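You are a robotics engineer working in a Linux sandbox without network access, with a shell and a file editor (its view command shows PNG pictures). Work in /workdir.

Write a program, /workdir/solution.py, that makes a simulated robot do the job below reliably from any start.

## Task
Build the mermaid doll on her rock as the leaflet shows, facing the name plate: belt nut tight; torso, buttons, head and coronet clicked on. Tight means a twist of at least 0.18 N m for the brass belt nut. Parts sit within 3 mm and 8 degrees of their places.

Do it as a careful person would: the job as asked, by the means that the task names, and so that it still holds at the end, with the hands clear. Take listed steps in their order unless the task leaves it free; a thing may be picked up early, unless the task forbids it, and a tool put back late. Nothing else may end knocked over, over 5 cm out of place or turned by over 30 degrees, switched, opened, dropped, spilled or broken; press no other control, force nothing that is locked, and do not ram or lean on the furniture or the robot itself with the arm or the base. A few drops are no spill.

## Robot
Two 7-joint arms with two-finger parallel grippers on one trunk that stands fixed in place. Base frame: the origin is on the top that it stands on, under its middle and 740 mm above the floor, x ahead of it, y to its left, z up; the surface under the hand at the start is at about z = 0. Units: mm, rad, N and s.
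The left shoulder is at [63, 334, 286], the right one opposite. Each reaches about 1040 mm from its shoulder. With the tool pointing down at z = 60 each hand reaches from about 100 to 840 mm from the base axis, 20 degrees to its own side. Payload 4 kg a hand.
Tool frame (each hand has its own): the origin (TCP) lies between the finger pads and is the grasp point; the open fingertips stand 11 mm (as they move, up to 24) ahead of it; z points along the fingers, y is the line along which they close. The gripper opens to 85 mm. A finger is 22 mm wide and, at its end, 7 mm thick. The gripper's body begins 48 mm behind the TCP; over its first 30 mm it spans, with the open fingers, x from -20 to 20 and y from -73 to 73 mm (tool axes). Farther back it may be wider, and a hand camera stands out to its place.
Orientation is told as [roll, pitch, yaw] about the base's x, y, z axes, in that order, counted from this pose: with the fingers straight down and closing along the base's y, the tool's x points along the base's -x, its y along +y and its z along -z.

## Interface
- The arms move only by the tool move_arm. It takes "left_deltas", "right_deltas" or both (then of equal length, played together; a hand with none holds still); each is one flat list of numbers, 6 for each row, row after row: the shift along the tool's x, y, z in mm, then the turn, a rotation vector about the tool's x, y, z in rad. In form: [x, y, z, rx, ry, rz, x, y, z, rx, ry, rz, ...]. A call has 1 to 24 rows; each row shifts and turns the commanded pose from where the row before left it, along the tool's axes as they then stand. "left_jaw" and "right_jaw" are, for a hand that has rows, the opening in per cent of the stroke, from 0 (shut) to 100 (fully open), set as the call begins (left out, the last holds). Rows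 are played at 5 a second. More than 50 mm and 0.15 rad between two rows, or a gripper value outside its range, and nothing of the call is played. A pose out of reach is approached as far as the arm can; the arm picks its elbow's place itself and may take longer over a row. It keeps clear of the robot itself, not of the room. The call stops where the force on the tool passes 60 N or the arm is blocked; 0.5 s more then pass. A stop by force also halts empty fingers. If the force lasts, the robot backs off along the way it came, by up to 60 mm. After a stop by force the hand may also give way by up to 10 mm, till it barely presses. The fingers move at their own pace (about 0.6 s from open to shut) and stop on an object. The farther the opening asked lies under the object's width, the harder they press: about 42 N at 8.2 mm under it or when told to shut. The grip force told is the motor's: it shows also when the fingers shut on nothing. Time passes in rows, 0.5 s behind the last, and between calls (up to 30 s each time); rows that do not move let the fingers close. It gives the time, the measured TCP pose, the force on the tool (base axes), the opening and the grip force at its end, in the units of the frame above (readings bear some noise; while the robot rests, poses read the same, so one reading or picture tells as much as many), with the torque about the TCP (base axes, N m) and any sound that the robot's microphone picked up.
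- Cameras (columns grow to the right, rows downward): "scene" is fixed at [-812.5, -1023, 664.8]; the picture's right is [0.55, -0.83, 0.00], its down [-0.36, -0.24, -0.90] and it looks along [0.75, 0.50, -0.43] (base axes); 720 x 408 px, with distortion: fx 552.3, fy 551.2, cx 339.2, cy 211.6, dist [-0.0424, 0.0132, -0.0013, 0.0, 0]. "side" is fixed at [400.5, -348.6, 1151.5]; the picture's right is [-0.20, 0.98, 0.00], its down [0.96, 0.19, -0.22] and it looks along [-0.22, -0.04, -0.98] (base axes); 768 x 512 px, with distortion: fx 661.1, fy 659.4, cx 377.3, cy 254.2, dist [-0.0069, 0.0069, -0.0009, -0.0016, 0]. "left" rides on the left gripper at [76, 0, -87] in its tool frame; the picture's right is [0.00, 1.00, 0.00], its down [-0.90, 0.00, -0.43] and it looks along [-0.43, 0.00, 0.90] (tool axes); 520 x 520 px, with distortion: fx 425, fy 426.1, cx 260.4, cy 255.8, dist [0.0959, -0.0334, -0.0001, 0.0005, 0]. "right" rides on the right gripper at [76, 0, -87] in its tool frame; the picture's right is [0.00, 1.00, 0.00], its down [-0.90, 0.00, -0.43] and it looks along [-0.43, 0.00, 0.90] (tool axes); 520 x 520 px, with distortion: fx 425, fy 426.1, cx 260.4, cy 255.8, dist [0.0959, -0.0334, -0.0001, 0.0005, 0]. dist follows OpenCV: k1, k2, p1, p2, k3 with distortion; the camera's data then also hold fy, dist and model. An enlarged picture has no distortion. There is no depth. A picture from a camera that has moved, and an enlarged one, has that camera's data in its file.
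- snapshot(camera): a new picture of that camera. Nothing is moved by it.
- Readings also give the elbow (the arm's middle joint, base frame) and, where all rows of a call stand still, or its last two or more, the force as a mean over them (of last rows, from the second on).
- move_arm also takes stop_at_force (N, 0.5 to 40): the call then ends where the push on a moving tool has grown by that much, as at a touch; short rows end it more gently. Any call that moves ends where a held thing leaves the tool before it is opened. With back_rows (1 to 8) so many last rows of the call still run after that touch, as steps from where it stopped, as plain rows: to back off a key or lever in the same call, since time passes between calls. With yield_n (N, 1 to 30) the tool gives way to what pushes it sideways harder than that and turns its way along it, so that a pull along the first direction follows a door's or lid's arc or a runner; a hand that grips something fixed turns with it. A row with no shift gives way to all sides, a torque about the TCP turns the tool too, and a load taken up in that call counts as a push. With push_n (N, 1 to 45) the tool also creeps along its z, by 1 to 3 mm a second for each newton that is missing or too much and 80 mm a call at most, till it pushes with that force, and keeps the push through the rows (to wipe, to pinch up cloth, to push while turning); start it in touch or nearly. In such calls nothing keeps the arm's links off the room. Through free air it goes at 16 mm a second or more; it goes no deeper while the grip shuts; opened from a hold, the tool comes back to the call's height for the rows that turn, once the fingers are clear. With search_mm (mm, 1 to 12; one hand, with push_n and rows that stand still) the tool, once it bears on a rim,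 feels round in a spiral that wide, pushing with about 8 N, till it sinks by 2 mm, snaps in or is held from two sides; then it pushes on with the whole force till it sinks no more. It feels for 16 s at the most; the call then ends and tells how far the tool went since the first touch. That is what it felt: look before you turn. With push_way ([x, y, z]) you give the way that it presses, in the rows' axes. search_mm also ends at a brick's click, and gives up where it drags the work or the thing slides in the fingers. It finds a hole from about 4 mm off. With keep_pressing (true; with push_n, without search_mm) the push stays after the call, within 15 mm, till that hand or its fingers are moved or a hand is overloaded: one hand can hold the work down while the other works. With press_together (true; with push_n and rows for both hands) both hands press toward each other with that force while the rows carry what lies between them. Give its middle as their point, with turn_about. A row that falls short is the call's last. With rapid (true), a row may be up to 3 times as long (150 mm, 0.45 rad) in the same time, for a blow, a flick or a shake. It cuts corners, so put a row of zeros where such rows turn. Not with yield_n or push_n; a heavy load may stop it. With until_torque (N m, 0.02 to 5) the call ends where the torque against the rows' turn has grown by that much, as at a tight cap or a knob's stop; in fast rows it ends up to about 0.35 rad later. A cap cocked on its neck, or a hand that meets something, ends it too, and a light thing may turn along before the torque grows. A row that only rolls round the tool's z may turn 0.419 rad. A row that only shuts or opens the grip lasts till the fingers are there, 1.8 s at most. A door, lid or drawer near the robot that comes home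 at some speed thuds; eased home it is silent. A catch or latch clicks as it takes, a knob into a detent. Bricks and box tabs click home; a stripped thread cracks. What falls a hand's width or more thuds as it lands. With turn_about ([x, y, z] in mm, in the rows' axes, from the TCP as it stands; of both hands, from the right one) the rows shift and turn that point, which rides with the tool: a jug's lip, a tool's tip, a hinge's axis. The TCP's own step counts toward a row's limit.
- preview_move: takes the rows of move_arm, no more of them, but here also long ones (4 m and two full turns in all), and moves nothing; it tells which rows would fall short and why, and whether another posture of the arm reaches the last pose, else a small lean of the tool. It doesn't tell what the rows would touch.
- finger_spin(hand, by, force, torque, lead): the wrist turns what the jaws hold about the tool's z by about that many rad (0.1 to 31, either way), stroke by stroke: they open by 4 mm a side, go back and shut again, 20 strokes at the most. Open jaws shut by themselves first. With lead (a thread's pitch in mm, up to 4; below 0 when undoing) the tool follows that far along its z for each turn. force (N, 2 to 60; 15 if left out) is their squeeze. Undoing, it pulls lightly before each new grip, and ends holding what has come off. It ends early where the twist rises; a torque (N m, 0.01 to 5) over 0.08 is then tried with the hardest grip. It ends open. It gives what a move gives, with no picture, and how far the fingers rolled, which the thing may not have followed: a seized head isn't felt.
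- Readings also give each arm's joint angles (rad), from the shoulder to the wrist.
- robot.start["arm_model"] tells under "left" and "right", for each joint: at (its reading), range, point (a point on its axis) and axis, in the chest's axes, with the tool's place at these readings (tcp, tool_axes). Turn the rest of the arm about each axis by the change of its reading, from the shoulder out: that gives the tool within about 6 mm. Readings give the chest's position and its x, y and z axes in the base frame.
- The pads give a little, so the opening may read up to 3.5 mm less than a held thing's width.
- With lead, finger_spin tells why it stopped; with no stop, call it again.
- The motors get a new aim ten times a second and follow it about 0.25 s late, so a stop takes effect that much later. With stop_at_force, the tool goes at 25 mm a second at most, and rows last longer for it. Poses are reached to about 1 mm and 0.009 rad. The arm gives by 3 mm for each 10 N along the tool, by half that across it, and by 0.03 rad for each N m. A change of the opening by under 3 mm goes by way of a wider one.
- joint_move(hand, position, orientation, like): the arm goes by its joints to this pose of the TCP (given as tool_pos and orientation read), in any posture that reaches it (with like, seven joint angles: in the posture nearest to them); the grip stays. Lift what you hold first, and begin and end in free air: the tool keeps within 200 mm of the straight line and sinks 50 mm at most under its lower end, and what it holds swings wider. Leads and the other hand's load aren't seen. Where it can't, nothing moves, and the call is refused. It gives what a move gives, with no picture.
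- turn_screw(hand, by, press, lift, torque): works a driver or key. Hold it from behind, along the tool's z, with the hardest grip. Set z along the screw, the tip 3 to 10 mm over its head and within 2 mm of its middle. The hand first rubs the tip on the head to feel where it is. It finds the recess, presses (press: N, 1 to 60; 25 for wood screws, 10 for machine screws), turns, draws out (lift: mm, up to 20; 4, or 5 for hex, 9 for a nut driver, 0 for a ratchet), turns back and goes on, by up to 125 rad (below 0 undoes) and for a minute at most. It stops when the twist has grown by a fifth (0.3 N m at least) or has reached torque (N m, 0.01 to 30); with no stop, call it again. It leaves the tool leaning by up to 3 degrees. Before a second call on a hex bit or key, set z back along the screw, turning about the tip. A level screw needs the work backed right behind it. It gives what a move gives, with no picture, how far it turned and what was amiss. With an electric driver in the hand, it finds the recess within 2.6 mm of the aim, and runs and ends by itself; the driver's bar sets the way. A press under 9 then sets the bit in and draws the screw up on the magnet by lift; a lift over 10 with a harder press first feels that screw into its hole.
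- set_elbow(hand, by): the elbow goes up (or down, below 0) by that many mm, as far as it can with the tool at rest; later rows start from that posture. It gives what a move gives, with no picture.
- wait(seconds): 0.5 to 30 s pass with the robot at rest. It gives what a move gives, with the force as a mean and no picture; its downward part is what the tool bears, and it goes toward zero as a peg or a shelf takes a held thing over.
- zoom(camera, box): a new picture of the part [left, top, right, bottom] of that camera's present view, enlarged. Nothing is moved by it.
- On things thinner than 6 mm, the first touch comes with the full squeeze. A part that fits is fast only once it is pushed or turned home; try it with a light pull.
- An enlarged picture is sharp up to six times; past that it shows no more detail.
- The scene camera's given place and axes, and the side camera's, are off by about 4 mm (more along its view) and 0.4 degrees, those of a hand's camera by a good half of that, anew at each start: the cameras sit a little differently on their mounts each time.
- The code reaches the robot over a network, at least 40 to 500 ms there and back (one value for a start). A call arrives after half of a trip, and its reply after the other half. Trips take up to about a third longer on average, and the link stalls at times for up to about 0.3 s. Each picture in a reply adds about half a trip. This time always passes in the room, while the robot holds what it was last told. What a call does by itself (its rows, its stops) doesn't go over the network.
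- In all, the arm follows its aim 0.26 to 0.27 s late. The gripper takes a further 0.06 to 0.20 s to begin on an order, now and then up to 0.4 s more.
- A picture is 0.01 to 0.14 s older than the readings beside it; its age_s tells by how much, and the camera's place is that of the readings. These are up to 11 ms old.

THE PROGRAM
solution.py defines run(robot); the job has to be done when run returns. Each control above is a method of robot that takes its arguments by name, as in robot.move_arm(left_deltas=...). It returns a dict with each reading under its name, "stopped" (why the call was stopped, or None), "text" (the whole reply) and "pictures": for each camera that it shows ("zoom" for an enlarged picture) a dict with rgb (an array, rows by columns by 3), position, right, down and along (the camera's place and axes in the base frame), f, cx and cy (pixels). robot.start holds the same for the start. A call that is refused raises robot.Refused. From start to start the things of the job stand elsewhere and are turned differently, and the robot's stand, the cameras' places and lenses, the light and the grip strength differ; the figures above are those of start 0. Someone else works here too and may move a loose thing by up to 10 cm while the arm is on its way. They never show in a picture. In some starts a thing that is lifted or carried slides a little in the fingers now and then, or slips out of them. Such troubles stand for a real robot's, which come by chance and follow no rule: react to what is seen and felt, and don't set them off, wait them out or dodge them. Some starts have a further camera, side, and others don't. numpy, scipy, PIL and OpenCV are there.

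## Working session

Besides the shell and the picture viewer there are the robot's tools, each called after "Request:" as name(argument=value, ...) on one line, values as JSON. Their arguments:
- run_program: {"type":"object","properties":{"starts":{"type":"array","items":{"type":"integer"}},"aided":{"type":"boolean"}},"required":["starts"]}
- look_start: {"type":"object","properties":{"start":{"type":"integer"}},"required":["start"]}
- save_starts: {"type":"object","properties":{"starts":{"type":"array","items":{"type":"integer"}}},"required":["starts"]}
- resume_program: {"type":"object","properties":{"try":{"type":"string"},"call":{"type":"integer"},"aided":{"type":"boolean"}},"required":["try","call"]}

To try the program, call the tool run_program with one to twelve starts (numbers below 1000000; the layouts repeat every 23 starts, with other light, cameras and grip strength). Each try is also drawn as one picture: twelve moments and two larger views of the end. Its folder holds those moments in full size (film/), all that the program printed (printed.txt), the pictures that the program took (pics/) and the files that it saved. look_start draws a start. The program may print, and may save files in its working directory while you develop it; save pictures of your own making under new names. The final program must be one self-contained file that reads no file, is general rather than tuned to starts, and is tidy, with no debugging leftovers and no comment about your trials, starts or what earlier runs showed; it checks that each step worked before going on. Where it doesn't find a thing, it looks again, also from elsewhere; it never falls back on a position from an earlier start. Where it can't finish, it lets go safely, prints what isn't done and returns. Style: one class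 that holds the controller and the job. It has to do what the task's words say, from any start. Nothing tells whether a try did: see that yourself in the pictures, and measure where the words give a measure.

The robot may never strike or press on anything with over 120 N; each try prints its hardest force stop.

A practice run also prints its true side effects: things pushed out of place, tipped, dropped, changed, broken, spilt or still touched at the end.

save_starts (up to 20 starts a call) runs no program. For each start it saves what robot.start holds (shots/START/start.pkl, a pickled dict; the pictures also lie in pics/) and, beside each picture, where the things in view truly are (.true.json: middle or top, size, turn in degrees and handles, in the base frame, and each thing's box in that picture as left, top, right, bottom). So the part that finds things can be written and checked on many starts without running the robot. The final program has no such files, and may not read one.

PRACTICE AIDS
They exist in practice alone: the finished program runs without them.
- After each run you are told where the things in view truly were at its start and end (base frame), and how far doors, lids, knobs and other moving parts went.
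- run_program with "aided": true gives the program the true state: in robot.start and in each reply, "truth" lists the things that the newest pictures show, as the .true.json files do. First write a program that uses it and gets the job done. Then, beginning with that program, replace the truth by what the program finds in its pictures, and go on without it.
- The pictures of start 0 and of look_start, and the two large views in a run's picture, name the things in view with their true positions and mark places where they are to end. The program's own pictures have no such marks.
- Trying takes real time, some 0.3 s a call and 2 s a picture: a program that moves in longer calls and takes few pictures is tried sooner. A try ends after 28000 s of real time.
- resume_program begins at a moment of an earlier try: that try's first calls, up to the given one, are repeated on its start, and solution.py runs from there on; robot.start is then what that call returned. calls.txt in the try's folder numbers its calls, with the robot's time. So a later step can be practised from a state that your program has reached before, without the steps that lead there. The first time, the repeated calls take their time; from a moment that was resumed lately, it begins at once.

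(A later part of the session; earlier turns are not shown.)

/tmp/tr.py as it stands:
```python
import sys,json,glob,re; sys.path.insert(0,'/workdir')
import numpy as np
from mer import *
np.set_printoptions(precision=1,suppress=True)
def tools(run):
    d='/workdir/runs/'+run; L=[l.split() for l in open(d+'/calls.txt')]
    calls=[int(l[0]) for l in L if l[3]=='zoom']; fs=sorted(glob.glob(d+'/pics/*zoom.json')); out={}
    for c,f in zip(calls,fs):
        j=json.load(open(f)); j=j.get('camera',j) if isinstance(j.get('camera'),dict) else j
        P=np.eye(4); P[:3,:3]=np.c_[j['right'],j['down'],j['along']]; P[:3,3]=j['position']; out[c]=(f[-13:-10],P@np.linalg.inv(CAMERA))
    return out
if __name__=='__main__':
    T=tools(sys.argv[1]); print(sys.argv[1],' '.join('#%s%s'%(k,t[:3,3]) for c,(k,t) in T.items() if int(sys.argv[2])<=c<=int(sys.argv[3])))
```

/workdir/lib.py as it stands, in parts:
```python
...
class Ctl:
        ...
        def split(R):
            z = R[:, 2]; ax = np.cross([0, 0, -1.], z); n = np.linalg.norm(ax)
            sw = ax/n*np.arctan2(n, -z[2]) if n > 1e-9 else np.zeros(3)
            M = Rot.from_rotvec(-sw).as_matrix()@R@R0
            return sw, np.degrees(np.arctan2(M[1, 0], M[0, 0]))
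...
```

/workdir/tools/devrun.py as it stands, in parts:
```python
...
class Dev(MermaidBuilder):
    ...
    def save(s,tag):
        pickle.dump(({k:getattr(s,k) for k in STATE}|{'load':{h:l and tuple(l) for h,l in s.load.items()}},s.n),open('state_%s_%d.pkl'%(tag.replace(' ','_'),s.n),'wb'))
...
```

Request:
run_program(starts=[920,921,922,924,925,926,927,930,932,937,938,942])

```text
start 920: the program ran to its end; ended at 804 s after 476 calls; force stops 0; side effects: none; picture: runs/033_start920/film.png
truly, at the start (base frame, mm): display rock middle [208.0, -464.0, 88.0], turned -99.0 degrees; pink tail fin middle [206.0, -297.0, 6.0], turned -99.0 degrees; purple tail section middle [238.0, -188.0, 12.0], turned -75.0 degrees; blue tail section middle [381.0, -300.0, 12.0], turned -99.0 degrees; teal tail section middle [340.0, -219.0, 12.0], turned -98.0 degrees; green tail section middle [300.0, -302.0, 12.0], turned -99.0 degrees; yellow hip frill middle [427.0, -226.0, 5.0], turned -125.0 degrees; right doll arm middle [253.0, -692.0, 53.0], turned -107.0 degrees; left doll arm middle [232.0, -761.0, 53.0], turned -106.0 degrees; pearl necklace middle [87.0, -696.0, 12.0], turned -107.0 degrees; red yarn wig middle [156.0, -772.0, 47.0], turned -107.0 degrees; red coral middle [114.0, -249.0, 31.0], turned -80.0 degrees; felt seaweed middle [140.0, -105.0, 35.0], turned -85.0 degrees; orange starfish middle [152.0, -180.0, 7.0], turned -114.0 degrees; white sea urchin middle [435.0, -131.0, 10.0], turned -110.0 degrees; brass belt nut middle [354.0, -135.0, 6.0], turned -104.0 degrees
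truly, at the end (base frame, mm): display rock middle [208.0, -464.0, 88.0], turned -99.0 degrees; pink tail fin middle [180.0, -460.0, 34.0], turned -99.0 degrees; purple tail section middle [208.0, -464.0, 52.0], turned -118.0 degrees; blue tail section middle [208.0, -465.0, 76.0], turned -132.0 degrees; teal tail section middle [208.0, -465.0, 100.0], turned -170.0 degrees; green tail section middle [208.0, -464.0, 124.0], turned -123.0 degrees; yellow hip frill middle [209.0, -464.0, 141.0], turned -180.0 degrees; right doll arm middle [253.0, -692.0, 53.0], turned -107.0 degrees; left doll arm middle [232.0, -761.0, 53.0], turned -106.0 degrees; pearl necklace middle [87.0, -696.0, 12.0], turned -107.0 degrees; red yarn wig middle [156.0, -772.0, 47.0], turned -107.0 degrees; red coral middle [241.0, -398.0, 59.0], turned -98.0 degrees; felt seaweed middle [219.0, -540.0, 63.0], turned -97.0 degrees; orange starfish middle [188.0, -391.0, 35.0], turned -170.0 degrees; white sea urchin middle [168.0, -529.0, 38.0], turned -89.0 degrees; brass belt nut middle [354.0, -135.0, 6.0], turned -104.0 degrees
Setback: a move was stopped: stopped (right hand): the held thing left the tool; the commanded pose is now the measured one.
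Setback: the frill has moved.
Setback: the frill has moved.
Setback: the frill has moved.
Setback: the frill has moved.
Setback: the frill has moved.
Setback: the frill has moved.
Setback: the frill has moved.
Setback: the frill has moved.
Setback: the frill has moved.
Setback: the frill has moved.
Setback: the frill has moved.
Setback: the frill has moved.
Setback: the frill has moved.
Setback: the frill has moved.
Not done: frill, nut, torso, right arm, left arm, right button, left button, necklace, head, wig, coronet.

start 921: the program ran to its end; ended at 1622 s after 727 calls; force stops 0; side effects: none; picture: runs/033_start921/film.png
truly, at the start (base frame, mm): display rock middle [279.0, 101.0, 88.0], turned -99.0 degrees; pink tail fin middle [172.0, 257.0, 6.0], turned -126.0 degrees; purple tail section middle [182.0, 428.0, 12.0], turned -80.0 degrees; blue tail section middle [452.0, 266.0, 12.0], turned -99.0 degrees; teal tail section middle [394.0, 346.0, 12.0], turned -99.0 degrees; green tail section middle [371.0, 264.0, 12.0], turned -99.0 degrees; yellow hip frill middle [491.0, 329.0, 5.0], turned -97.0 degrees; right doll arm middle [325.0, -118.0, 53.0], turned -111.0 degrees; left doll arm middle [299.0, -186.0, 53.0], turned -111.0 degrees; pearl necklace middle [160.0, -110.0, 12.0], turned -111.0 degrees; red yarn wig middle [222.0, -190.0, 47.0], turned -111.0 degrees; red coral middle [319.0, 357.0, 31.0], turned -99.0 degrees; felt seaweed middle [308.0, 428.0, 35.0], turned -134.0 degrees; orange starfish middle [233.0, 336.0, 7.0], turned -134.0 degrees; white sea urchin middle [537.0, 392.0, 10.0], turned -113.0 degrees; brass belt nut middle [416.0, 424.0, 6.0], turned -99.0 degrees
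truly, at the end (base frame, mm): display rock middle [279.0, 101.0, 88.0], turned -99.0 degrees; pink tail fin middle [252.0, 105.0, 34.0], turned -98.0 degrees; purple tail section middle [279.0, 102.0, 52.0], turned -88.0 degrees; blue tail section middle [279.0, 102.0, 76.0], turned -87.0 degrees; teal tail section middle [279.0, 101.0, 100.0], turned -98.0 degrees; green tail section middle [279.0, 101.0, 124.0], turned -94.0 degrees; yellow hip frill middle [279.0, 101.0, 141.0], turned -92.0 degrees; right doll arm middle [267.0, 139.0, 181.0], turned -99.0 degrees; left doll arm middle [256.0, 69.0, 181.0], turned -98.0 degrees; pearl necklace middle [279.0, 100.0, 219.0], turned -129.0 degrees; red yarn wig middle [282.0, 100.0, 243.0], turned -100.0 degrees; red coral middle [312.0, 167.0, 59.0], turned -99.0 degrees; felt seaweed middle [289.0, 26.0, 63.0], turned -100.0 degrees; orange starfish middle [261.0, 174.0, 35.0], turned -98.0 degrees; white sea urchin middle [238.0, 37.0, 38.0], turned -151.0 degrees; brass belt nut middle [279.0, 101.0, 152.0], turned -109.0 degrees
Setback: the fin is not where it was.
Setback: the left arm does not go down on its peg.
The mermaid is built.

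start 922: the program ran to its end; ended at 3616 s after 1083 calls; force stops 0; side effects: md fin on the floor; picture: runs/033_start922/film.png
truly, at the start (base frame, mm): display rock middle [208.0, -464.0, 88.0], turned -99.0 degrees; pink tail fin middle [203.0, -315.0, 6.0], turned -109.0 degrees; purple tail section middle [247.0, -166.0, 12.0], turned -101.0 degrees; blue tail section middle [381.0, -299.0, 12.0], turned -99.0 degrees; teal tail section middle [323.0, -219.0, 12.0], turned -99.0 degrees; green tail section middle [300.0, -302.0, 12.0], turned -99.0 degrees; yellow hip frill middle [393.0, -206.0, 5.0], turned -103.0 degrees; right doll arm middle [272.0, -705.0, 53.0], turned -107.0 degrees; left doll arm middle [251.0, -774.0, 53.0], turned -107.0 degrees; pearl necklace middle [107.0, -708.0, 12.0], turned -107.0 degrees; red yarn wig middle [175.0, -784.0, 47.0], turned -107.0 degrees; red coral middle [59.0, -209.0, 31.0], turned -134.0 degrees; felt seaweed middle [152.0, -97.0, 35.0], turned -80.0 degrees; orange starfish middle [161.0, -192.0, 7.0], turned -134.0 degrees; white sea urchin middle [430.0, -121.0, 10.0], turned -131.0 degrees; brass belt nut middle [347.0, -143.0, 6.0], turned -98.0 degrees
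truly, at the end (base frame, mm): display rock middle [208.0, -464.0, 88.0], turned -99.0 degrees; pink tail fin middle [-66.0, 589.0, -734.0], turned 124.0 degrees; purple tail section middle [247.0, -166.0, 12.0], turned -101.0 degrees; blue tail section middle [381.0, -299.0, 12.0], turned -99.0 degrees; teal tail section middle [323.0, -219.0, 12.0], turned -99.0 degrees; green tail section middle [300.0, -302.0, 12.0], turned -99.0 degrees; yellow hip frill middle [393.0, -206.0, 5.0], turned -103.0 degrees; right doll arm middle [272.0, -705.0, 53.0], turned -107.0 degrees; left doll arm middle [251.0, -774.0, 53.0], turned -107.0 degrees; pearl necklace middle [107.0, -708.0, 12.0], turned -107.0 degrees; red yarn wig middle [175.0, -784.0, 47.0], turned -107.0 degrees; red coral middle [241.0, -398.0, 59.0], turned -99.0 degrees; felt seaweed middle [219.0, -540.0, 63.0], turned -96.0 degrees; orange starfish middle [190.0, -393.0, 35.0], turned -98.0 degrees; white sea urchin middle [168.0, -529.0, 38.0], turned -95.0 degrees; brass belt nut middle [347.0, -143.0, 6.0], turned -98.0 degrees
Setback: the fin is not where it was.
Setback: not found: fin.
Setback: not found: fin.
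Setback: not found: fin.
Setback: not found: fin.
Setback: not found: fin.
Setback: not found: fin.
Setback: not found: fin.
Setback: not found: fin.
Setback: not found: fin.
Setback: not found: fin.
Setback: not found: fin.
Setback: not found: fin.
This takes too long.
Not done: fin, purple tail section, blue tail section, teal tail section, green tail section, frill, nut, torso, right arm, left arm, right button, left button, necklace, head, wig, coronet.

start 924: the program ran to its end; ended at 1278 s after 598 calls; force stops 0; side effects: none; picture: runs/033_start924/film.png
truly, at the start (base frame, mm): display rock middle [279.0, 101.0, 88.0], turned -99.0 degrees; pink tail fin middle [123.0, 225.0, 6.0], turned -112.0 degrees; purple tail section middle [191.0, 446.0, 12.0], turned -95.0 degrees; blue tail section middle [452.0, 266.0, 12.0], turned -99.0 degrees; teal tail section middle [408.0, 353.0, 12.0], turned -96.0 degrees; green tail section middle [371.0, 264.0, 12.0], turned -99.0 degrees; yellow hip frill middle [508.0, 344.0, 5.0], turned -102.0 degrees; right doll arm middle [314.0, -114.0, 53.0], turned -114.0 degrees; left doll arm middle [285.0, -181.0, 53.0], turned -114.0 degrees; pearl necklace middle [150.0, -98.0, 12.0], turned -114.0 degrees; red yarn wig middle [208.0, -181.0, 47.0], turned -114.0 degrees; red coral middle [159.0, 367.0, 31.0], turned -81.0 degrees; felt seaweed middle [312.0, 367.0, 35.0], turned -129.0 degrees; orange starfish middle [236.0, 386.0, 7.0], turned -103.0 degrees; white sea urchin middle [529.0, 428.0, 10.0], turned -115.0 degrees; brass belt nut middle [433.0, 438.0, 6.0], turned -105.0 degrees
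truly, at the end (base frame, mm): display rock middle [279.0, 101.0, 88.0], turned -99.0 degrees; pink tail fin middle [252.0, 103.0, 34.0], turned -96.0 degrees; purple tail section middle [279.0, 102.0, 52.0], turned -89.0 degrees; blue tail section middle [279.0, 101.0, 76.0], turned -90.0 degrees; teal tail section middle [279.0, 101.0, 100.0], turned -89.0 degrees; green tail section middle [279.0, 101.0, 124.0], turned -94.0 degrees; yellow hip frill middle [279.0, 101.0, 141.0], turned -95.0 degrees; right doll arm middle [267.0, 138.0, 181.0], turned -99.0 degrees; left doll arm middle [256.0, 69.0, 181.0], turned -97.0 degrees; pearl necklace middle [280.0, 101.0, 219.0], turned -129.0 degrees; red yarn wig middle [282.0, 100.0, 243.0], turned -99.0 degrees; red coral middle [312.0, 167.0, 59.0], turned -99.0 degrees; felt seaweed middle [290.0, 25.0, 63.0], turned -98.0 degrees; orange starfish middle [262.0, 174.0, 35.0], turned -27.0 degrees; white sea urchin middle [239.0, 36.0, 38.0], turned -169.0 degrees; brass belt nut middle [279.0, 101.0, 152.0], turned -110.0 degrees
The mermaid is built.

start 925: the program ran to its end; ended at 1520 s after 590 calls; force stops 0; side effects: none; picture: runs/033_start925/film.png
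truly, at the start (base frame, mm): display rock middle [279.0, 101.0, 88.0], turned -99.0 degrees; pink tail fin middle [152.0, 229.0, 6.0], turned -104.0 degrees; purple tail section middle [236.0, 478.0, 12.0], turned -134.0 degrees; blue tail section middle [452.0, 266.0, 12.0], turned -99.0 degrees; teal tail section middle [394.0, 346.0, 12.0], turned -99.0 degrees; green tail section middle [371.0, 264.0, 12.0], turned -99.0 degrees; yellow hip frill middle [474.0, 344.0, 5.0], turned -99.0 degrees; right doll arm middle [351.0, -127.0, 53.0], turned -111.0 degrees; left doll arm middle [325.0, -194.0, 53.0], turned -111.0 degrees; pearl necklace middle [186.0, -118.0, 12.0], turned -111.0 degrees; red yarn wig middle [248.0, -199.0, 47.0], turned -111.0 degrees; red coral middle [320.0, 357.0, 31.0], turned -99.0 degrees; felt seaweed middle [166.0, 380.0, 35.0], turned -83.0 degrees; orange starfish middle [264.0, 340.0, 7.0], turned -132.0 degrees; white sea urchin middle [500.0, 423.0, 10.0], turned -98.0 degrees; brass belt nut middle [416.0, 424.0, 6.0], turned -99.0 degrees
truly, at the end (base frame, mm): display rock middle [279.0, 101.0, 88.0], turned -99.0 degrees; pink tail fin middle [252.0, 106.0, 34.0], turned -98.0 degrees; purple tail section middle [280.0, 101.0, 52.0], turned -113.0 degrees; blue tail section middle [279.0, 102.0, 76.0], turned -89.0 degrees; teal tail section middle [279.0, 101.0, 100.0], turned -94.0 degrees; green tail section middle [280.0, 101.0, 124.0], turned -93.0 degrees; yellow hip frill middle [280.0, 101.0, 141.0], turned -93.0 degrees; right doll arm middle [267.0, 138.0, 181.0], turned -99.0 degrees; left doll arm middle [256.0, 69.0, 181.0], turned -98.0 degrees; pearl necklace middle [280.0, 102.0, 219.0], turned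 -129.0 degrees; red yarn wig middle [281.0, 100.0, 243.0], turned -99.0 degrees; red coral middle [312.0, 168.0, 59.0], turned -99.0 degrees; felt seaweed middle [290.0, 26.0, 63.0], turned -97.0 degrees; orange starfish middle [262.0, 175.0, 35.0], turned -27.0 degrees; white sea urchin middle [238.0, 37.0, 38.0], turned -152.0 degrees; brass belt nut middle [279.0, 101.0, 152.0], turned -108.0 degrees
The mermaid is built.

start 926: the program ran to its end; ended at 1310 s after 603 calls; force stops 0; side effects: none; picture: runs/033_start926/film.png
truly, at the start (base frame, mm): display rock middle [279.0, 101.0, 88.0], turned -99.0 degrees; pink tail fin middle [193.0, 231.0, 6.0], turned -77.0 degrees; purple tail section middle [337.0, 431.0, 12.0], turned -99.0 degrees; blue tail section middle [452.0, 266.0, 12.0], turned -99.0 degrees; teal tail section middle [394.0, 346.0, 12.0], turned -99.0 degrees; green tail section middle [371.0, 264.0, 12.0], turned -99.0 degrees; yellow hip frill middle [495.0, 344.0, 5.0], turned -105.0 degrees; right doll arm middle [355.0, -121.0, 53.0], turned -101.0 degrees; left doll arm middle [340.0, -192.0, 53.0], turned -101.0 degrees; pearl necklace middle [190.0, -141.0, 12.0], turned -101.0 degrees; red yarn wig middle [266.0, -210.0, 47.0], turned -101.0 degrees; red coral middle [320.0, 357.0, 31.0], turned -99.0 degrees; felt seaweed middle [286.0, 406.0, 35.0], turned -107.0 degrees; orange starfish middle [160.0, 345.0, 7.0], turned -70.0 degrees; white sea urchin middle [572.0, 411.0, 10.0], turned -79.0 degrees; brass belt nut middle [416.0, 424.0, 6.0], turned -99.0 degrees
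truly, at the end (base frame, mm): display rock middle [279.0, 101.0, 88.0], turned -99.0 degrees; pink tail fin middle [252.0, 105.0, 34.0], turned -99.0 degrees; purple tail section middle [280.0, 101.0, 52.0], turned -88.0 degrees; blue tail section middle [279.0, 102.0, 76.0], turned -90.0 degrees; teal tail section middle [279.0, 102.0, 100.0], turned -94.0 degrees; green tail section middle [279.0, 101.0, 124.0], turned -93.0 degrees; yellow hip frill middle [279.0, 101.0, 141.0], turned -99.0 degrees; right doll arm middle [267.0, 139.0, 181.0], turned -99.0 degrees; left doll arm middle [256.0, 69.0, 181.0], turned -98.0 degrees; pearl necklace middle [279.0, 100.0, 219.0], turned -128.0 degrees; red yarn wig middle [282.0, 100.0, 243.0], turned -97.0 degrees; red coral middle [312.0, 167.0, 59.0], turned -99.0 degrees; felt seaweed middle [290.0, 25.0, 63.0], turned -98.0 degrees; orange starfish middle [262.0, 175.0, 35.0], turned -27.0 degrees; white sea urchin middle [239.0, 36.0, 38.0], turned -57.0 degrees; brass belt nut middle [279.0, 101.0, 152.0], turned -109.0 degrees
The mermaid is built.

start 927: the program ran to its end; ended at 1243 s after 598 calls; force stops 0; side effects: none; picture: runs/033_start927/film.png
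truly, at the start (base frame, mm): display rock middle [279.0, 101.0, 88.0], turned -99.0 degrees; pink tail fin middle [209.0, 248.0, 6.0], turned -96.0 degrees; purple tail section middle [328.0, 386.0, 12.0], turned -98.0 degrees; blue tail section middle [452.0, 266.0, 12.0], turned -99.0 degrees; teal tail section middle [394.0, 346.0, 12.0], turned -99.0 degrees; green tail section middle [371.0, 264.0, 12.0], turned -99.0 degrees; yellow hip frill middle [525.0, 340.0, 5.0], turned -126.0 degrees; right doll arm middle [258.0, -130.0, 53.0], turned -125.0 degrees; left doll arm middle [217.0, -189.0, 53.0], turned -125.0 degrees; pearl necklace middle [100.0, -81.0, 12.0], turned -125.0 degrees; red yarn wig middle [141.0, -175.0, 47.0], turned -125.0 degrees; red coral middle [170.0, 349.0, 31.0], turned -117.0 degrees; felt seaweed middle [224.0, 479.0, 35.0], turned -119.0 degrees; orange starfish middle [272.0, 348.0, 7.0], turned -110.0 degrees; white sea urchin middle [567.0, 408.0, 10.0], turned -77.0 degrees; brass belt nut middle [416.0, 424.0, 6.0], turned -99.0 degrees
truly, at the end (base frame, mm): display rock middle [280.0, 101.0, 88.0], turned -99.0 degrees; pink tail fin middle [252.0, 104.0, 34.0], turned -96.0 degrees; purple tail section middle [280.0, 101.0, 52.0], turned -91.0 degrees; blue tail section middle [280.0, 101.0, 76.0], turned -90.0 degrees; teal tail section middle [280.0, 101.0, 100.0], turned -94.0 degrees; green tail section middle [280.0, 101.0, 124.0], turned -93.0 degrees; yellow hip frill middle [280.0, 101.0, 141.0], turned -136.0 degrees; right doll arm middle [268.0, 139.0, 181.0], turned -100.0 degrees; left doll arm middle [257.0, 70.0, 181.0], turned -99.0 degrees; pearl necklace middle [279.0, 101.0, 219.0],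 turned -129.0 degrees; red yarn wig middle [282.0, 101.0, 243.0], turned -97.0 degrees; red coral middle [312.0, 168.0, 59.0], turned -98.0 degrees; felt seaweed middle [290.0, 26.0, 63.0], turned -99.0 degrees; orange starfish middle [263.0, 174.0, 35.0], turned -27.0 degrees; white sea urchin middle [239.0, 37.0, 38.0], turned -116.0 degrees; brass belt nut middle [280.0, 101.0, 152.0], turned -109.0 degrees
The mermaid is built.

start 930: the program ran to its end; ended at 1396 s after 656 calls; force stops 0; side effects: none; picture: runs/033_start930/film.png
truly, at the start (base frame, mm): display rock middle [279.0, 101.0, 88.0], turned -99.0 degrees; pink tail fin middle [164.0, 245.0, 6.0], turned -103.0 degrees; purple tail section middle [337.0, 431.0, 12.0], turned -99.0 degrees; blue tail section middle [452.0, 266.0, 12.0], turned -99.0 degrees; teal tail section middle [394.0, 346.0, 12.0], turned -99.0 degrees; green tail section middle [371.0, 264.0, 12.0], turned -99.0 degrees; yellow hip frill middle [491.0, 334.0, 5.0], turned -97.0 degrees; right doll arm middle [356.0, -128.0, 53.0], turned -100.0 degrees; left doll arm middle [344.0, -200.0, 53.0], turned -99.0 degrees; pearl necklace middle [192.0, -153.0, 12.0], turned -99.0 degrees; red yarn wig middle [270.0, -220.0, 47.0], turned -99.0 degrees; red coral middle [320.0, 357.0, 31.0], turned -99.0 degrees; felt seaweed middle [255.0, 476.0, 35.0], turned -70.0 degrees; orange starfish middle [168.0, 397.0, 7.0], turned -68.0 degrees; white sea urchin middle [526.0, 404.0, 10.0], turned -123.0 degrees; brass belt nut middle [416.0, 424.0, 6.0], turned -99.0 degrees
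truly, at the end (base frame, mm): display rock middle [279.0, 101.0, 88.0], turned -99.0 degrees; pink tail fin middle [251.0, 105.0, 34.0], turned -99.0 degrees; purple tail section middle [279.0, 101.0, 52.0], turned -86.0 degrees; blue tail section middle [280.0, 101.0, 76.0], turned -88.0 degrees; teal tail section middle [279.0, 102.0, 100.0], turned -92.0 degrees; green tail section middle [279.0, 101.0, 124.0], turned -93.0 degrees; yellow hip frill middle [279.0, 102.0, 141.0], turned -91.0 degrees; right doll arm middle [267.0, 139.0, 181.0], turned -100.0 degrees; left doll arm middle [256.0, 69.0, 181.0], turned -98.0 degrees; pearl necklace middle [280.0, 100.0, 219.0], turned -129.0 degrees; red yarn wig middle [282.0, 101.0, 243.0], turned -99.0 degrees; red coral middle [312.0, 167.0, 59.0], turned -98.0 degrees; felt seaweed middle [290.0, 25.0, 63.0], turned -96.0 degrees; orange starfish middle [262.0, 174.0, 35.0], turned -26.0 degrees; white sea urchin middle [239.0, 36.0, 38.0], turned -161.0 degrees; brass belt nut middle [279.0, 101.0, 152.0], turned -105.0 degrees
Setback: a move was stopped: stopped in row 6 (right hand): the held thing left the tool; the commanded pose is now the measured one.
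The mermaid is built.

start 932: the program ran to its end; ended at 1240 s after 589 calls; force stops 0; side effects: none; picture: runs/033_start932/film.png
truly, at the start (base frame, mm): display rock middle [279.0, 101.0, 88.0], turned -99.0 degrees; pink tail fin middle [224.0, 241.0, 6.0], turned -112.0 degrees; purple tail section middle [337.0, 431.0, 12.0], turned -99.0 degrees; blue tail section middle [452.0, 266.0, 12.0], turned -99.0 degrees; teal tail section middle [393.0, 345.0, 12.0], turned -108.0 degrees; green tail section middle [371.0, 264.0, 12.0], turned -99.0 degrees; yellow hip frill middle [474.0, 344.0, 5.0], turned -99.0 degrees; right doll arm middle [343.0, -126.0, 53.0], turned -111.0 degrees; left doll arm middle [318.0, -194.0, 53.0], turned -111.0 degrees; pearl necklace middle [178.0, -118.0, 12.0], turned -111.0 degrees; red yarn wig middle [241.0, -198.0, 47.0], turned -111.0 degrees; red coral middle [320.0, 357.0, 31.0], turned -99.0 degrees; felt seaweed middle [271.0, 450.0, 35.0], turned -122.0 degrees; orange starfish middle [206.0, 378.0, 7.0], turned -101.0 degrees; white sea urchin middle [499.0, 413.0, 10.0], turned -116.0 degrees; brass belt nut middle [416.0, 424.0, 6.0], turned -99.0 degrees
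truly, at the end (base frame, mm): display rock middle [279.0, 101.0, 88.0], turned -99.0 degrees; pink tail fin middle [252.0, 105.0, 34.0], turned -98.0 degrees; purple tail section middle [279.0, 101.0, 52.0], turned -88.0 degrees; blue tail section middle [279.0, 102.0, 76.0], turned -92.0 degrees; teal tail section middle [279.0, 102.0, 100.0], turned -101.0 degrees; green tail section middle [280.0, 102.0, 124.0], turned -94.0 degrees; yellow hip frill middle [279.0, 101.0, 141.0], turned -93.0 degrees; right doll arm middle [267.0, 139.0, 181.0], turned -99.0 degrees; left doll arm middle [256.0, 69.0, 181.0], turned -97.0 degrees; pearl necklace middle [280.0, 101.0, 219.0], turned -130.0 degrees; red yarn wig middle [281.0, 100.0, 243.0], turned -100.0 degrees; red coral middle [312.0, 167.0, 59.0], turned -99.0 degrees; felt seaweed middle [289.0, 26.0, 63.0], turned -99.0 degrees; orange starfish middle [262.0, 174.0, 35.0], turned -27.0 degrees; white sea urchin middle [238.0, 36.0, 38.0], turned -155.0 degrees; brass belt nut middle [279.0, 101.0, 152.0], turned -107.0 degrees
The mermaid is built.

start 937: the program ran to its end; ended at 1295 s after 620 calls; force stops 0; side effects: none; picture: runs/033_start937/film.png
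truly, at the start (base frame, mm): display rock middle [279.0, 101.0, 88.0], turned -99.0 degrees; pink tail fin middle [262.0, 243.0, 6.0], turned -117.0 degrees; purple tail section middle [331.0, 429.0, 12.0], turned -101.0 degrees; blue tail section middle [452.0, 266.0, 12.0], turned -99.0 degrees; teal tail section middle [394.0, 346.0, 12.0], turned -99.0 degrees; green tail section middle [371.0, 264.0, 12.0], turned -99.0 degrees; yellow hip frill middle [480.0, 379.0, 5.0], turned -87.0 degrees; right doll arm middle [287.0, -83.0, 53.0], turned -97.0 degrees; left doll arm middle [278.0, -155.0, 53.0], turned -97.0 degrees; pearl necklace middle [125.0, -115.0, 12.0], turned -97.0 degrees; red yarn wig middle [205.0, -178.0, 47.0], turned -97.0 degrees; red coral middle [320.0, 357.0, 31.0], turned -99.0 degrees; felt seaweed middle [242.0, 415.0, 35.0], turned -78.0 degrees; orange starfish middle [177.0, 328.0, 7.0], turned -67.0 degrees; white sea urchin middle [582.0, 395.0, 10.0], turned -124.0 degrees; brass belt nut middle [416.0, 424.0, 6.0], turned -99.0 degrees
truly, at the end (base frame, mm): display rock middle [279.0, 101.0, 88.0], turned -99.0 degrees; pink tail fin middle [252.0, 107.0, 34.0], turned -101.0 degrees; purple tail section middle [280.0, 100.0, 52.0], turned -100.0 degrees; blue tail section middle [280.0, 101.0, 76.0], turned -92.0 degrees; teal tail section middle [279.0, 100.0, 100.0], turned -94.0 degrees; green tail section middle [279.0, 101.0, 124.0], turned -94.0 degrees; yellow hip frill middle [280.0, 101.0, 141.0], turned -81.0 degrees; right doll arm middle [267.0, 139.0, 181.0], turned -99.0 degrees; left doll arm middle [256.0, 69.0, 181.0], turned -99.0 degrees; pearl necklace middle [280.0, 101.0, 219.0], turned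 -129.0 degrees; red yarn wig middle [281.0, 101.0, 243.0], turned -99.0 degrees; red coral middle [312.0, 167.0, 59.0], turned -99.0 degrees; felt seaweed middle [290.0, 26.0, 63.0], turned -97.0 degrees; orange starfish middle [262.0, 174.0, 35.0], turned -27.0 degrees; white sea urchin middle [239.0, 36.0, 38.0], turned -76.0 degrees; brass belt nut middle [279.0, 101.0, 152.0], turned -107.0 degrees
The mermaid is built.

start 938: the program ran to its end; ended at 1490 s after 666 calls; force stops 0; side effects: none; picture: runs/033_start938/film.png
truly, at the start (base frame, mm): display rock middle [279.0, 101.0, 88.0], turned -99.0 degrees; pink tail fin middle [235.0, 280.0, 6.0], turned -122.0 degrees; purple tail section middle [196.0, 462.0, 12.0], turned -81.0 degrees; blue tail section middle [451.0, 267.0, 12.0], turned -116.0 degrees; teal tail section middle [394.0, 346.0, 12.0], turned -99.0 degrees; green tail section middle [397.0, 232.0, 12.0], turned -118.0 degrees; yellow hip frill middle [474.0, 344.0, 5.0], turned -99.0 degrees; right doll arm middle [371.0, -135.0, 53.0], turned -99.0 degrees; left doll arm middle [359.0, -206.0, 53.0], turned -99.0 degrees; pearl necklace middle [207.0, -161.0, 12.0], turned -99.0 degrees; red yarn wig middle [285.0, -227.0, 47.0], turned -99.0 degrees; red coral middle [320.0, 357.0, 31.0], turned -99.0 degrees; felt seaweed middle [324.0, 433.0, 35.0], turned -107.0 degrees; orange starfish middle [154.0, 367.0, 7.0], turned -77.0 degrees; white sea urchin middle [545.0, 401.0, 10.0], turned -75.0 degrees; brass belt nut middle [416.0, 424.0, 6.0], turned -99.0 degrees
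truly, at the end (base frame, mm): display rock middle [279.0, 101.0, 88.0], turned -99.0 degrees; pink tail fin middle [251.0, 105.0, 34.0], turned -99.0 degrees; purple tail section middle [279.0, 101.0, 52.0], turned -77.0 degrees; blue tail section middle [279.0, 100.0, 76.0], turned -112.0 degrees; teal tail section middle [279.0, 101.0, 100.0], turned -95.0 degrees; green tail section middle [279.0, 100.0, 124.0], turned -113.0 degrees; yellow hip frill middle [279.0, 101.0, 141.0], turned -94.0 degrees; right doll arm middle [267.0, 138.0, 181.0], turned -99.0 degrees; left doll arm middle [255.0, 69.0, 181.0], turned -99.0 degrees; pearl necklace middle [279.0, 101.0, 219.0], turned -130.0 degrees; red yarn wig middle [281.0, 101.0, 243.0], turned -99.0 degrees; red coral middle [312.0, 167.0, 59.0], turned -99.0 degrees; felt seaweed middle [289.0, 25.0, 63.0], turned -100.0 degrees; orange starfish middle [263.0, 174.0, 35.0], turned -28.0 degrees; white sea urchin middle [238.0, 37.0, 38.0], turned -115.0 degrees; brass belt nut middle [279.0, 101.0, 152.0], turned -111.0 degrees
Setback: the starfish is not where it was.
The mermaid is built.

start 942: the program ran to its end; ended at 1373 s after 669 calls; force stops 0; side effects: none; picture: runs/033_start942/film.png
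truly, at the start (base frame, mm): display rock middle [208.0, -464.0, 88.0], turned -99.0 degrees; pink tail fin middle [230.0, -275.0, 6.0], turned -113.0 degrees; purple tail section middle [276.0, -158.0, 12.0], turned -106.0 degrees; blue tail section middle [381.0, -300.0, 12.0], turned -99.0 degrees; teal tail section middle [323.0, -219.0, 12.0], turned -99.0 degrees; green tail section middle [300.0, -302.0, 12.0], turned -99.0 degrees; yellow hip frill middle [426.0, -212.0, 5.0], turned -117.0 degrees; right doll arm middle [240.0, -687.0, 53.0], turned -99.0 degrees; left doll arm middle [229.0, -758.0, 53.0], turned -98.0 degrees; pearl necklace middle [77.0, -714.0, 12.0], turned -99.0 degrees; red yarn wig middle [155.0, -779.0, 47.0], turned -99.0 degrees; red coral middle [110.0, -216.0, 31.0], turned -125.0 degrees; felt seaweed middle [165.0, -124.0, 35.0], turned -92.0 degrees; orange starfish middle [180.0, -194.0, 7.0], turned -114.0 degrees; white sea urchin middle [509.0, -174.0, 10.0], turned -112.0 degrees; brass belt nut middle [345.0, -142.0, 6.0], turned -99.0 degrees
truly, at the end (base frame, mm): display rock middle [209.0, -464.0, 88.0], turned -99.0 degrees; pink tail fin middle [181.0, -460.0, 34.0], turned -98.0 degrees; purple tail section middle [208.0, -464.0, 52.0], turned -117.0 degrees; blue tail section middle [208.0, -464.0, 76.0], turned -135.0 degrees; teal tail section middle [208.0, -464.0, 100.0], turned -146.0 degrees; green tail section middle [208.0, -464.0, 124.0], turned -124.0 degrees; yellow hip frill middle [208.0, -464.0, 141.0], turned -111.0 degrees; right doll arm middle [196.0, -427.0, 181.0], turned -99.0 degrees; left doll arm middle [185.0, -496.0, 181.0], turned -99.0 degrees; pearl necklace middle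 [208.0, -465.0, 219.0], turned -129.0 degrees; red yarn wig middle [211.0, -464.0, 243.0], turned -96.0 degrees; red coral middle [241.0, -398.0, 59.0], turned -99.0 degrees; felt seaweed middle [219.0, -540.0, 63.0], turned -96.0 degrees; orange starfish middle [190.0, -392.0, 35.0], turned -99.0 degrees; white sea urchin middle [168.0, -528.0, 38.0], turned -46.0 degrees; brass belt nut middle [209.0, -464.0, 152.0], turned -105.0 degrees
Setback: a move was stopped: stopped in row 5 (left hand): the force on the tool changed by as much as was asked; the commanded pose now lies on the row's line, as far along as the tool got.
Setback: the teal tail section is not where it was.
The mermaid is built.
```

```bash
cd /workdir; cat /tmp/zz.py | head -30; grep -n "has moved" solution.py; grep -n "def grasp(" -A42 solution.py; grep -n "def search(" -A45 solution.py; ls runs/033_start922/pics | head -120 | tr '\n' ' '; grep -n -i -E "thud|sound" runs/033_start922/calls.txt | head; head -c 600 runs/033_start922/calls.txt
```

```text
import sys; sys.path.insert(0,'/tmp')
from tr import *
import cv2
ims=[]
for r in sys.argv[1:]:
    d='/workdir/runs/'+r; L=[l.split() for l in open(d+'/calls.txt')]; T=tools(r)
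    s=''.join({'move_arm':'m','zoom':'z','joint_move':'J','snapshot':'S','finger_spin':'F'}.get(l[3],'?') for l in L); k=s.rindex('F')
    print(r,re.sub('zz','ZZ ',s[k:]))
    for m in re.finditer('zz',s):
        if m.start()>k:
            n=T[m.start()+2][0]; im=cv2.resize(cv2.imread(f'{d}/pics/{n}_zoom.png'),(140,140),interpolation=cv2.INTER_AREA); cv2.putText(im,r[-3:]+' '+n,(2,12),0,0.42,(0,255,255),1); ims.append(im)
    ims+=[ims[0]*0]*(-len(ims)%12)
cv2.imwrite('/tmp/g.png',np.vstack([np.hstack(ims[i:i+12]) for i in range(0,len(ims),12)]))
1619:                raise Setback("the %s has moved" % name)
1604:    def grasp(self, name, choice, squeeze=STROKE):
1605-        """Come down on a part, looking on the way, and shut the fingers to so far under its width."""
1606-        _, hand, grip, width = choice
1607-        planned, pads = self.poses[name], self.frame(z=self.fingertip(width) - 4)
1608-        tool = (planned if self.is_tipped(planned) else self.upright(planned)) @ grip
1609-        self.use(hand)
1610-        self.travel(hand, self.shifted(tool, UP * 70), width + 12)
1611-        for height, doubt in ((14, 12), (0, 3)):
1612-            turns = (0, -10, 10) if PARTS[name].period or self.is_tipped(planned) else (0,)
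1613-            match, view = self.examine(hand, name, self.poses[name], doubt, turns)
1614-            if match.score < STILL_SEEN:
1615-                self.doubt(name)
1616-                raise Setback("the %s is not where it was" % name)
1617-            self.poses[name], self.aim[hand] = match.pose, view["tool"]
1618-            if np.linalg.norm(self.carry(match.pose - planned, self.clouds[name]), axis=1).mean() > 7:
1619-                raise Setback("the %s has moved" % name)
1620-            change, place = match.pose @ np.linalg.inv(planned), (tool @ pads)[:3, 3]
1621-            goal = self.turned(tool @ pads, self.yaw_of(change)) @ np.linalg.inv(pads)
1622-            goal = self.shifted(goal, self.carry(change, place) - place + UP * height)
1623-            level = self.shifted(goal, UP * max(view["tool"][2, 3] - goal[2, 3] - 8, 0))
1624-            if self.move(hand, level, goal, step=5 if height else 3, stop_at_force=7, rest=1)["stopped"]:
1625-                self.failed.append((hand, tool))
1626-                raise Setback("the fingers met something on their way to the %s" % name)
1627-        self.jaws(hand, width - squeeze)
1628-        if abs(self.opening(hand) + 0.5 - width) > 3.5:
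1629-            self.failed.append((hand, tool))
1630-            self.doubt(name)
1631-            raise Setback("the fingers did not shut on the %s" % name)
1632-        held = np.linalg.inv(self.tool(hand)) @ self.poses[name]
1633-        self.load[hand] = Load(name, self.shifted(held, [0, -(held @ grip)[1, 3], 0]), width)
1634-        self.slipped, self.setbacks = False, 0
1635-        self.taken.add(name)
1636-        self.lose(name)
1637-        self.see_load(hand, free=True)
1638-
1639-    def lift(self, name, choice):
1640-        self.grasp(name, choice)
1641-        self.check(self.rise(choice.hand, 18, step=3, stop_at_force=12))
1642-        self.check(self.rise(choice.hand, 55 - min(self.clouds[name][:, 2].min(), 0) / 2, step=5, stop_at_force=15))
1643-
1644-    def let_go(self, hand, rise, back=0):
1645-        """Open the fingers a little, draw them back and then up; returns where the part was let go."""
1646-        name, held, _ = self.load[hand]
1509:    def search(self, *names):
1510-        """Look down from one place after another until all these things are found."""
1511-        for place, distance in self.stations(names):
1512-            point = np.r_[place, 0]
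1513-            hand = min(HANDS, key=lambda hand: np.linalg.norm(point - SHOULDER[hand]) + 200 * (hand != self.hand))
1514-            try:
1515-                self.go_and_see(hand, point, distance, (-25, -10))
1516-            except Setback:
1517-                continue
1518-            view = self.snapshot(self.hand)
1519-            for name in names:
1520-                if name not in self.poses:
1521-                    self.recognise(self.hand, view, name)
1522-            if all(name in self.poses for name in names):
1523-                return
1524-        raise Setback("not found: %s" % ", ".join(name for name in names if name not in self.poses))
1525-
1526-    def lose(self, *names):
1527-        self.missing.update({name: self.poses.pop(name) for name in names if name in self.poses})
1528-        if "rock" not in names:
1529-            self.mounted = [name for name in self.mounted if name not in names]
1530-
1531-    def calibrate(self, hand):
1532-        """Find how a camera sits on its mount from four views of the rock, or of parts within the hand's reach."""
1533-        for name in [name for name in ("rock", *PARTS) if name in self.poses]:
1534-            point = self.middle(name, self.poses[name])
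1535-            stands = [pose for cost, _, pose in self.viewpoints(hand, point, 320, (0, -25)) if cost < 3]
1536-            rolls = np.array([self.posture(hand, pose)[6] for pose in stands])
1537-            if len(stands) > 12 and np.ptp(rolls) > 3.5:
1538-                break
1539-        else:
1540-            return
1541-        pose, views = self.poses[name], []
1542-        group = {name: pose} if name == "rock" else {
1543-            other: at for other, at in self.poses.items() if other in PARTS and np.linalg.norm(at - pose) < 150}
1544-        shape = self.merged(pose, group)
1545-        self.use(hand)
1546-        for roll in np.linspace(rolls.min(), rolls.max(), 4):
1547-            self.travel(hand, stands[np.abs(rolls - roll).argmin()], STROKE)
1548-            views.append(self.close_up(hand, self.carry(pose, np.vstack([piece["points"] for piece in shape])), 12))
1549-        mount = self.mount[hand]
1550-        for reach, turns in ((14, (0,)), (5, (-5, 0, 5, 175, 180, 185) if name == "rock" else (0,)), (2, (0,))):
1551-            match = self.best(self.fit(views, shape, self.turned(pose, turn), (4, 4, 0, 0, 0, 3), reach,
1552-                                       camera=(3, 3, 3, 0.2, 0.2, 0.2)) for turn in turns)
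1553-            pose, mount = match.pose, mount @ match.mount
1554-            views = [dict(view, pose=view["pose"] @ match.mount) for view in views]
000_left.json 000_left.png 000_right.json 000_right.png 000_scene.json 000_scene.png 000_side.json 000_side.png 004_left.json 004_left.png 005_zoom.json 005_zoom.png 006_zoom.json 006_zoom.png 007_zoom.json 007_zoom.png 017_right.json 017_right.png 018_zoom.json 018_zoom.png 021_zoom.json 021_zoom.png 026_zoom.json 026_zoom.png 031_zoom.json 031_zoom.png 033_zoom.json 033_zoom.png 038_right.json 038_right.png 039_zoom.json 039_zoom.png 040_zoom.json 040_zoom.png 041_zoom.json 041_zoom.png 042_zoom.json 042_zoom.png 043_zoom.json 043_zoom.png 045_zoom.json 045_zoom.png 046_zoom.json 046_zoom.png 047_zoom.json 047_zoom.png 048_zoom.json 048_zoom.png 049_zoom.json 049_zoom.png 050_zoom.json 050_zoom.png 053_right.json 053_right.png 054_zoom.json 054_zoom.png 064_zoom.json 064_zoom.png 066_zoom.json 066_zoom.png 069_zoom.json 069_zoom.png 074_zoom.json 074_zoom.png 087_zoom.json 087_zoom.png 089_zoom.json 089_zoom.png 093_zoom.json 093_zoom.png 1002_left.json 1002_left.png 1008_right.json 1008_right.png 1010_right.json 1010_right.png 1013_right.json 1013_right.png 1016_right.json 1016_right.png 1017_zoom.json 1017_zoom.png 1018_zoom.json 1018_zoom.png 1019_zoom.json 1019_zoom.png 101_zoom.json 101_zoom.png 1021_right.json 1021_right.png 1024_right.json 1024_right.png 1026_right.json 1026_right.png 1027_zoom.json 1027_zoom.png 1028_zoom.json 1028_zoom.png 1029_zoom.json 1029_zoom.png 102_zoom.json 102_zoom.png 1031_right.json 1031_right.png 1035_right.json 1035_right.png 1037_right.json 1037_right.png 1040_right.json 1040_right.png 1045_left.json 1045_left.png 1047_left.json 1047_left.png 1048_zoom.json 1048_zoom.png 104_zoom.json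 104_zoom.png 1050_zoom.json 1050_zoom.png 1 4.3 s move_arm
2 6.6 s move_arm
3 6.8 s snapshot
4 7.2 s zoom
5 7.8 s zoom
6 8.4 s zoom
7 15.3 s joint_move
8 21.9 s joint_move
9 23.4 s move_arm
10 24.9 s joint_move
11 32.1 s joint_move
12 33.6 s move_arm
13 33.8 s snapshot
14 34.3 s zoom
15 37.4 s move_arm
16 37.7 s zoom
17 38.9 s move_arm
18 44.3 s joint_move
19 46.0 s move_arm
20 46.3 s zoom
21 47.5 s move_arm
22 53.6 s joint_move
23 55.3 s move_arm
24 55.5 s zoom
25 58.4 s move_arm
26 58.6 s zoom
27 62.5 s joint_move
28 64.0 s move_arm
29 64.2 s snapshot
30 64.8 s zoom
31 65.4 s zoom
32 66.5 s zoom
33 67.9 s zoom
34 69.4 s zoom
35 70.2
```

View /workdir/runs/033_start922/film.png

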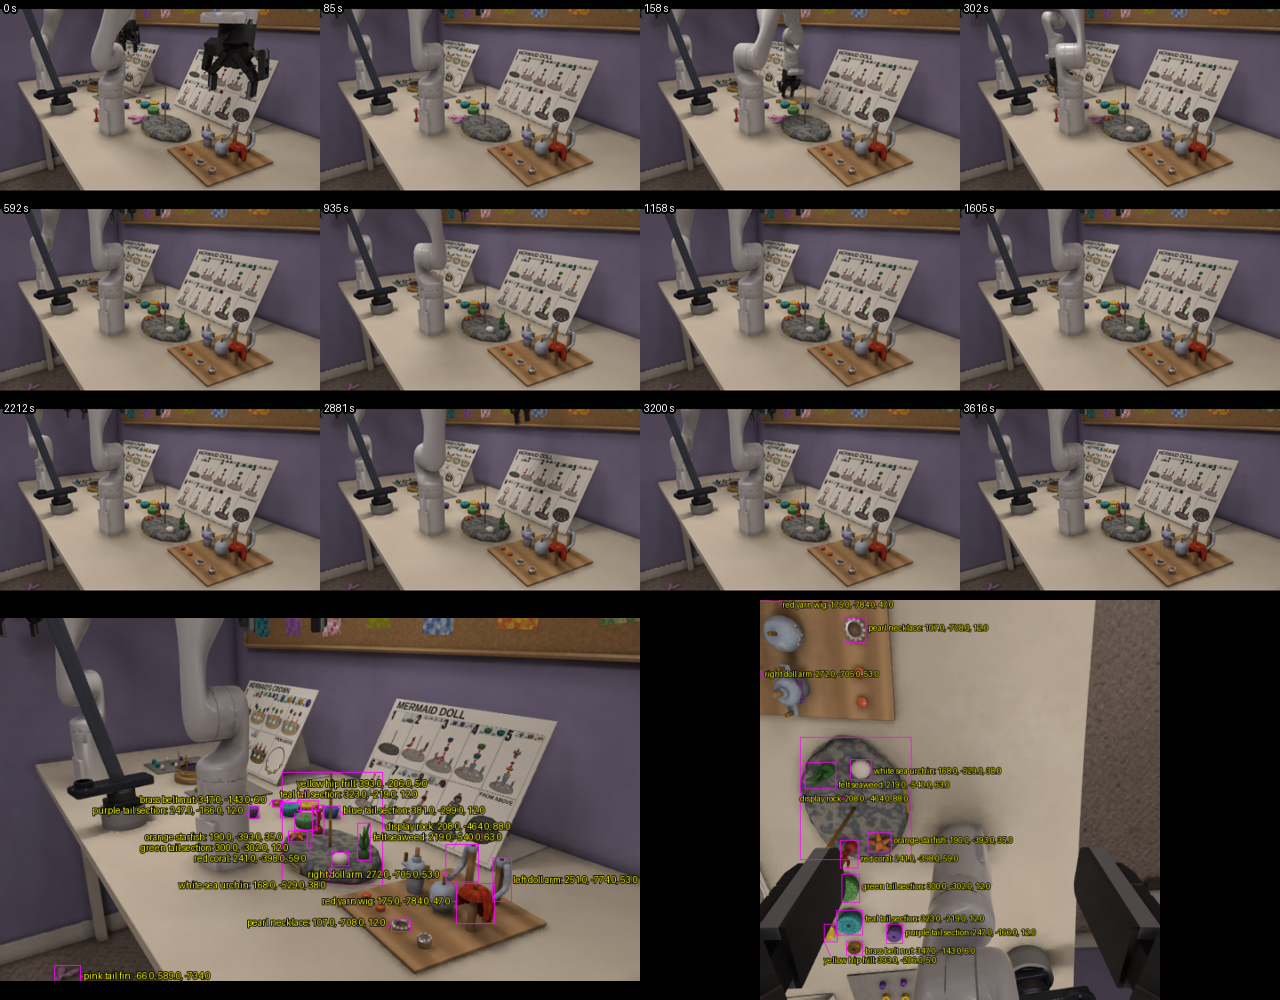

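```bash
cd /workdir; timeout 30 python3 - <<'E'
import glob
from PIL import Image, ImageDraw
S=[920,921,922,924,925,926,927,930,932,937,938,942]
W=Image.new('RGB',(4*400,3*400))
for i,s in enumerate(S):
    f=sorted(glob.glob(f'runs/033_start{s}/pics/*.png'),key=lambda p:(int(p.split('/')[-1].split('_')[0]),p))[-2]
    im=Image.open(f).convert('RGB'); im.thumbnail((400,400)); ImageDraw.Draw(im).text((4,4),str(s),fill='red'); W.paste(im,(i%4*400,i//4*400))
W.save('/tmp/end033.png')
E
for s in 920 921 922 924 942; do stat -c '%n %w %y' runs/033_start$s/film.png runs/033_start$s/pics/000_left.png; done
```

```text
runs/033_start920/film.png 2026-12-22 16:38:34.868112174 +0000 1970-01-01 00:00:00.000000000 +0000
runs/033_start920/pics/000_left.png 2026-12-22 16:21:06.317329379 +0000 1970-01-01 00:00:00.000000000 +0000
runs/033_start921/film.png 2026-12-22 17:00:24.892167429 +0000 1970-01-01 00:00:00.000000000 +0000
runs/033_start921/pics/000_left.png 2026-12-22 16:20:44.144276659 +0000 1970-01-01 00:00:00.000000000 +0000
runs/033_start922/film.png 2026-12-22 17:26:56.028234540 +0000 1970-01-01 00:00:00.000000000 +0000
runs/033_start922/pics/000_left.png 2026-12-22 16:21:33.149400201 +0000 1970-01-01 00:00:00.000000000 +0000
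runs/033_start924/film.png 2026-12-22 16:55:23.832154730 +0000 1970-01-01 00:00:00.000000000 +0000
runs/033_start924/pics/000_left.png 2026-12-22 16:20:46.697501736 +0000 1970-01-01 00:00:00.000000000 +0000
runs/033_start942/film.png 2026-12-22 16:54:47.452153196 +0000 1970-01-01 00:00:00.000000000 +0000
runs/033_start942/pics/000_left.png 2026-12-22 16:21:09.706128273 +0000 1970-01-01 00:00:00.000000000 +0000
```

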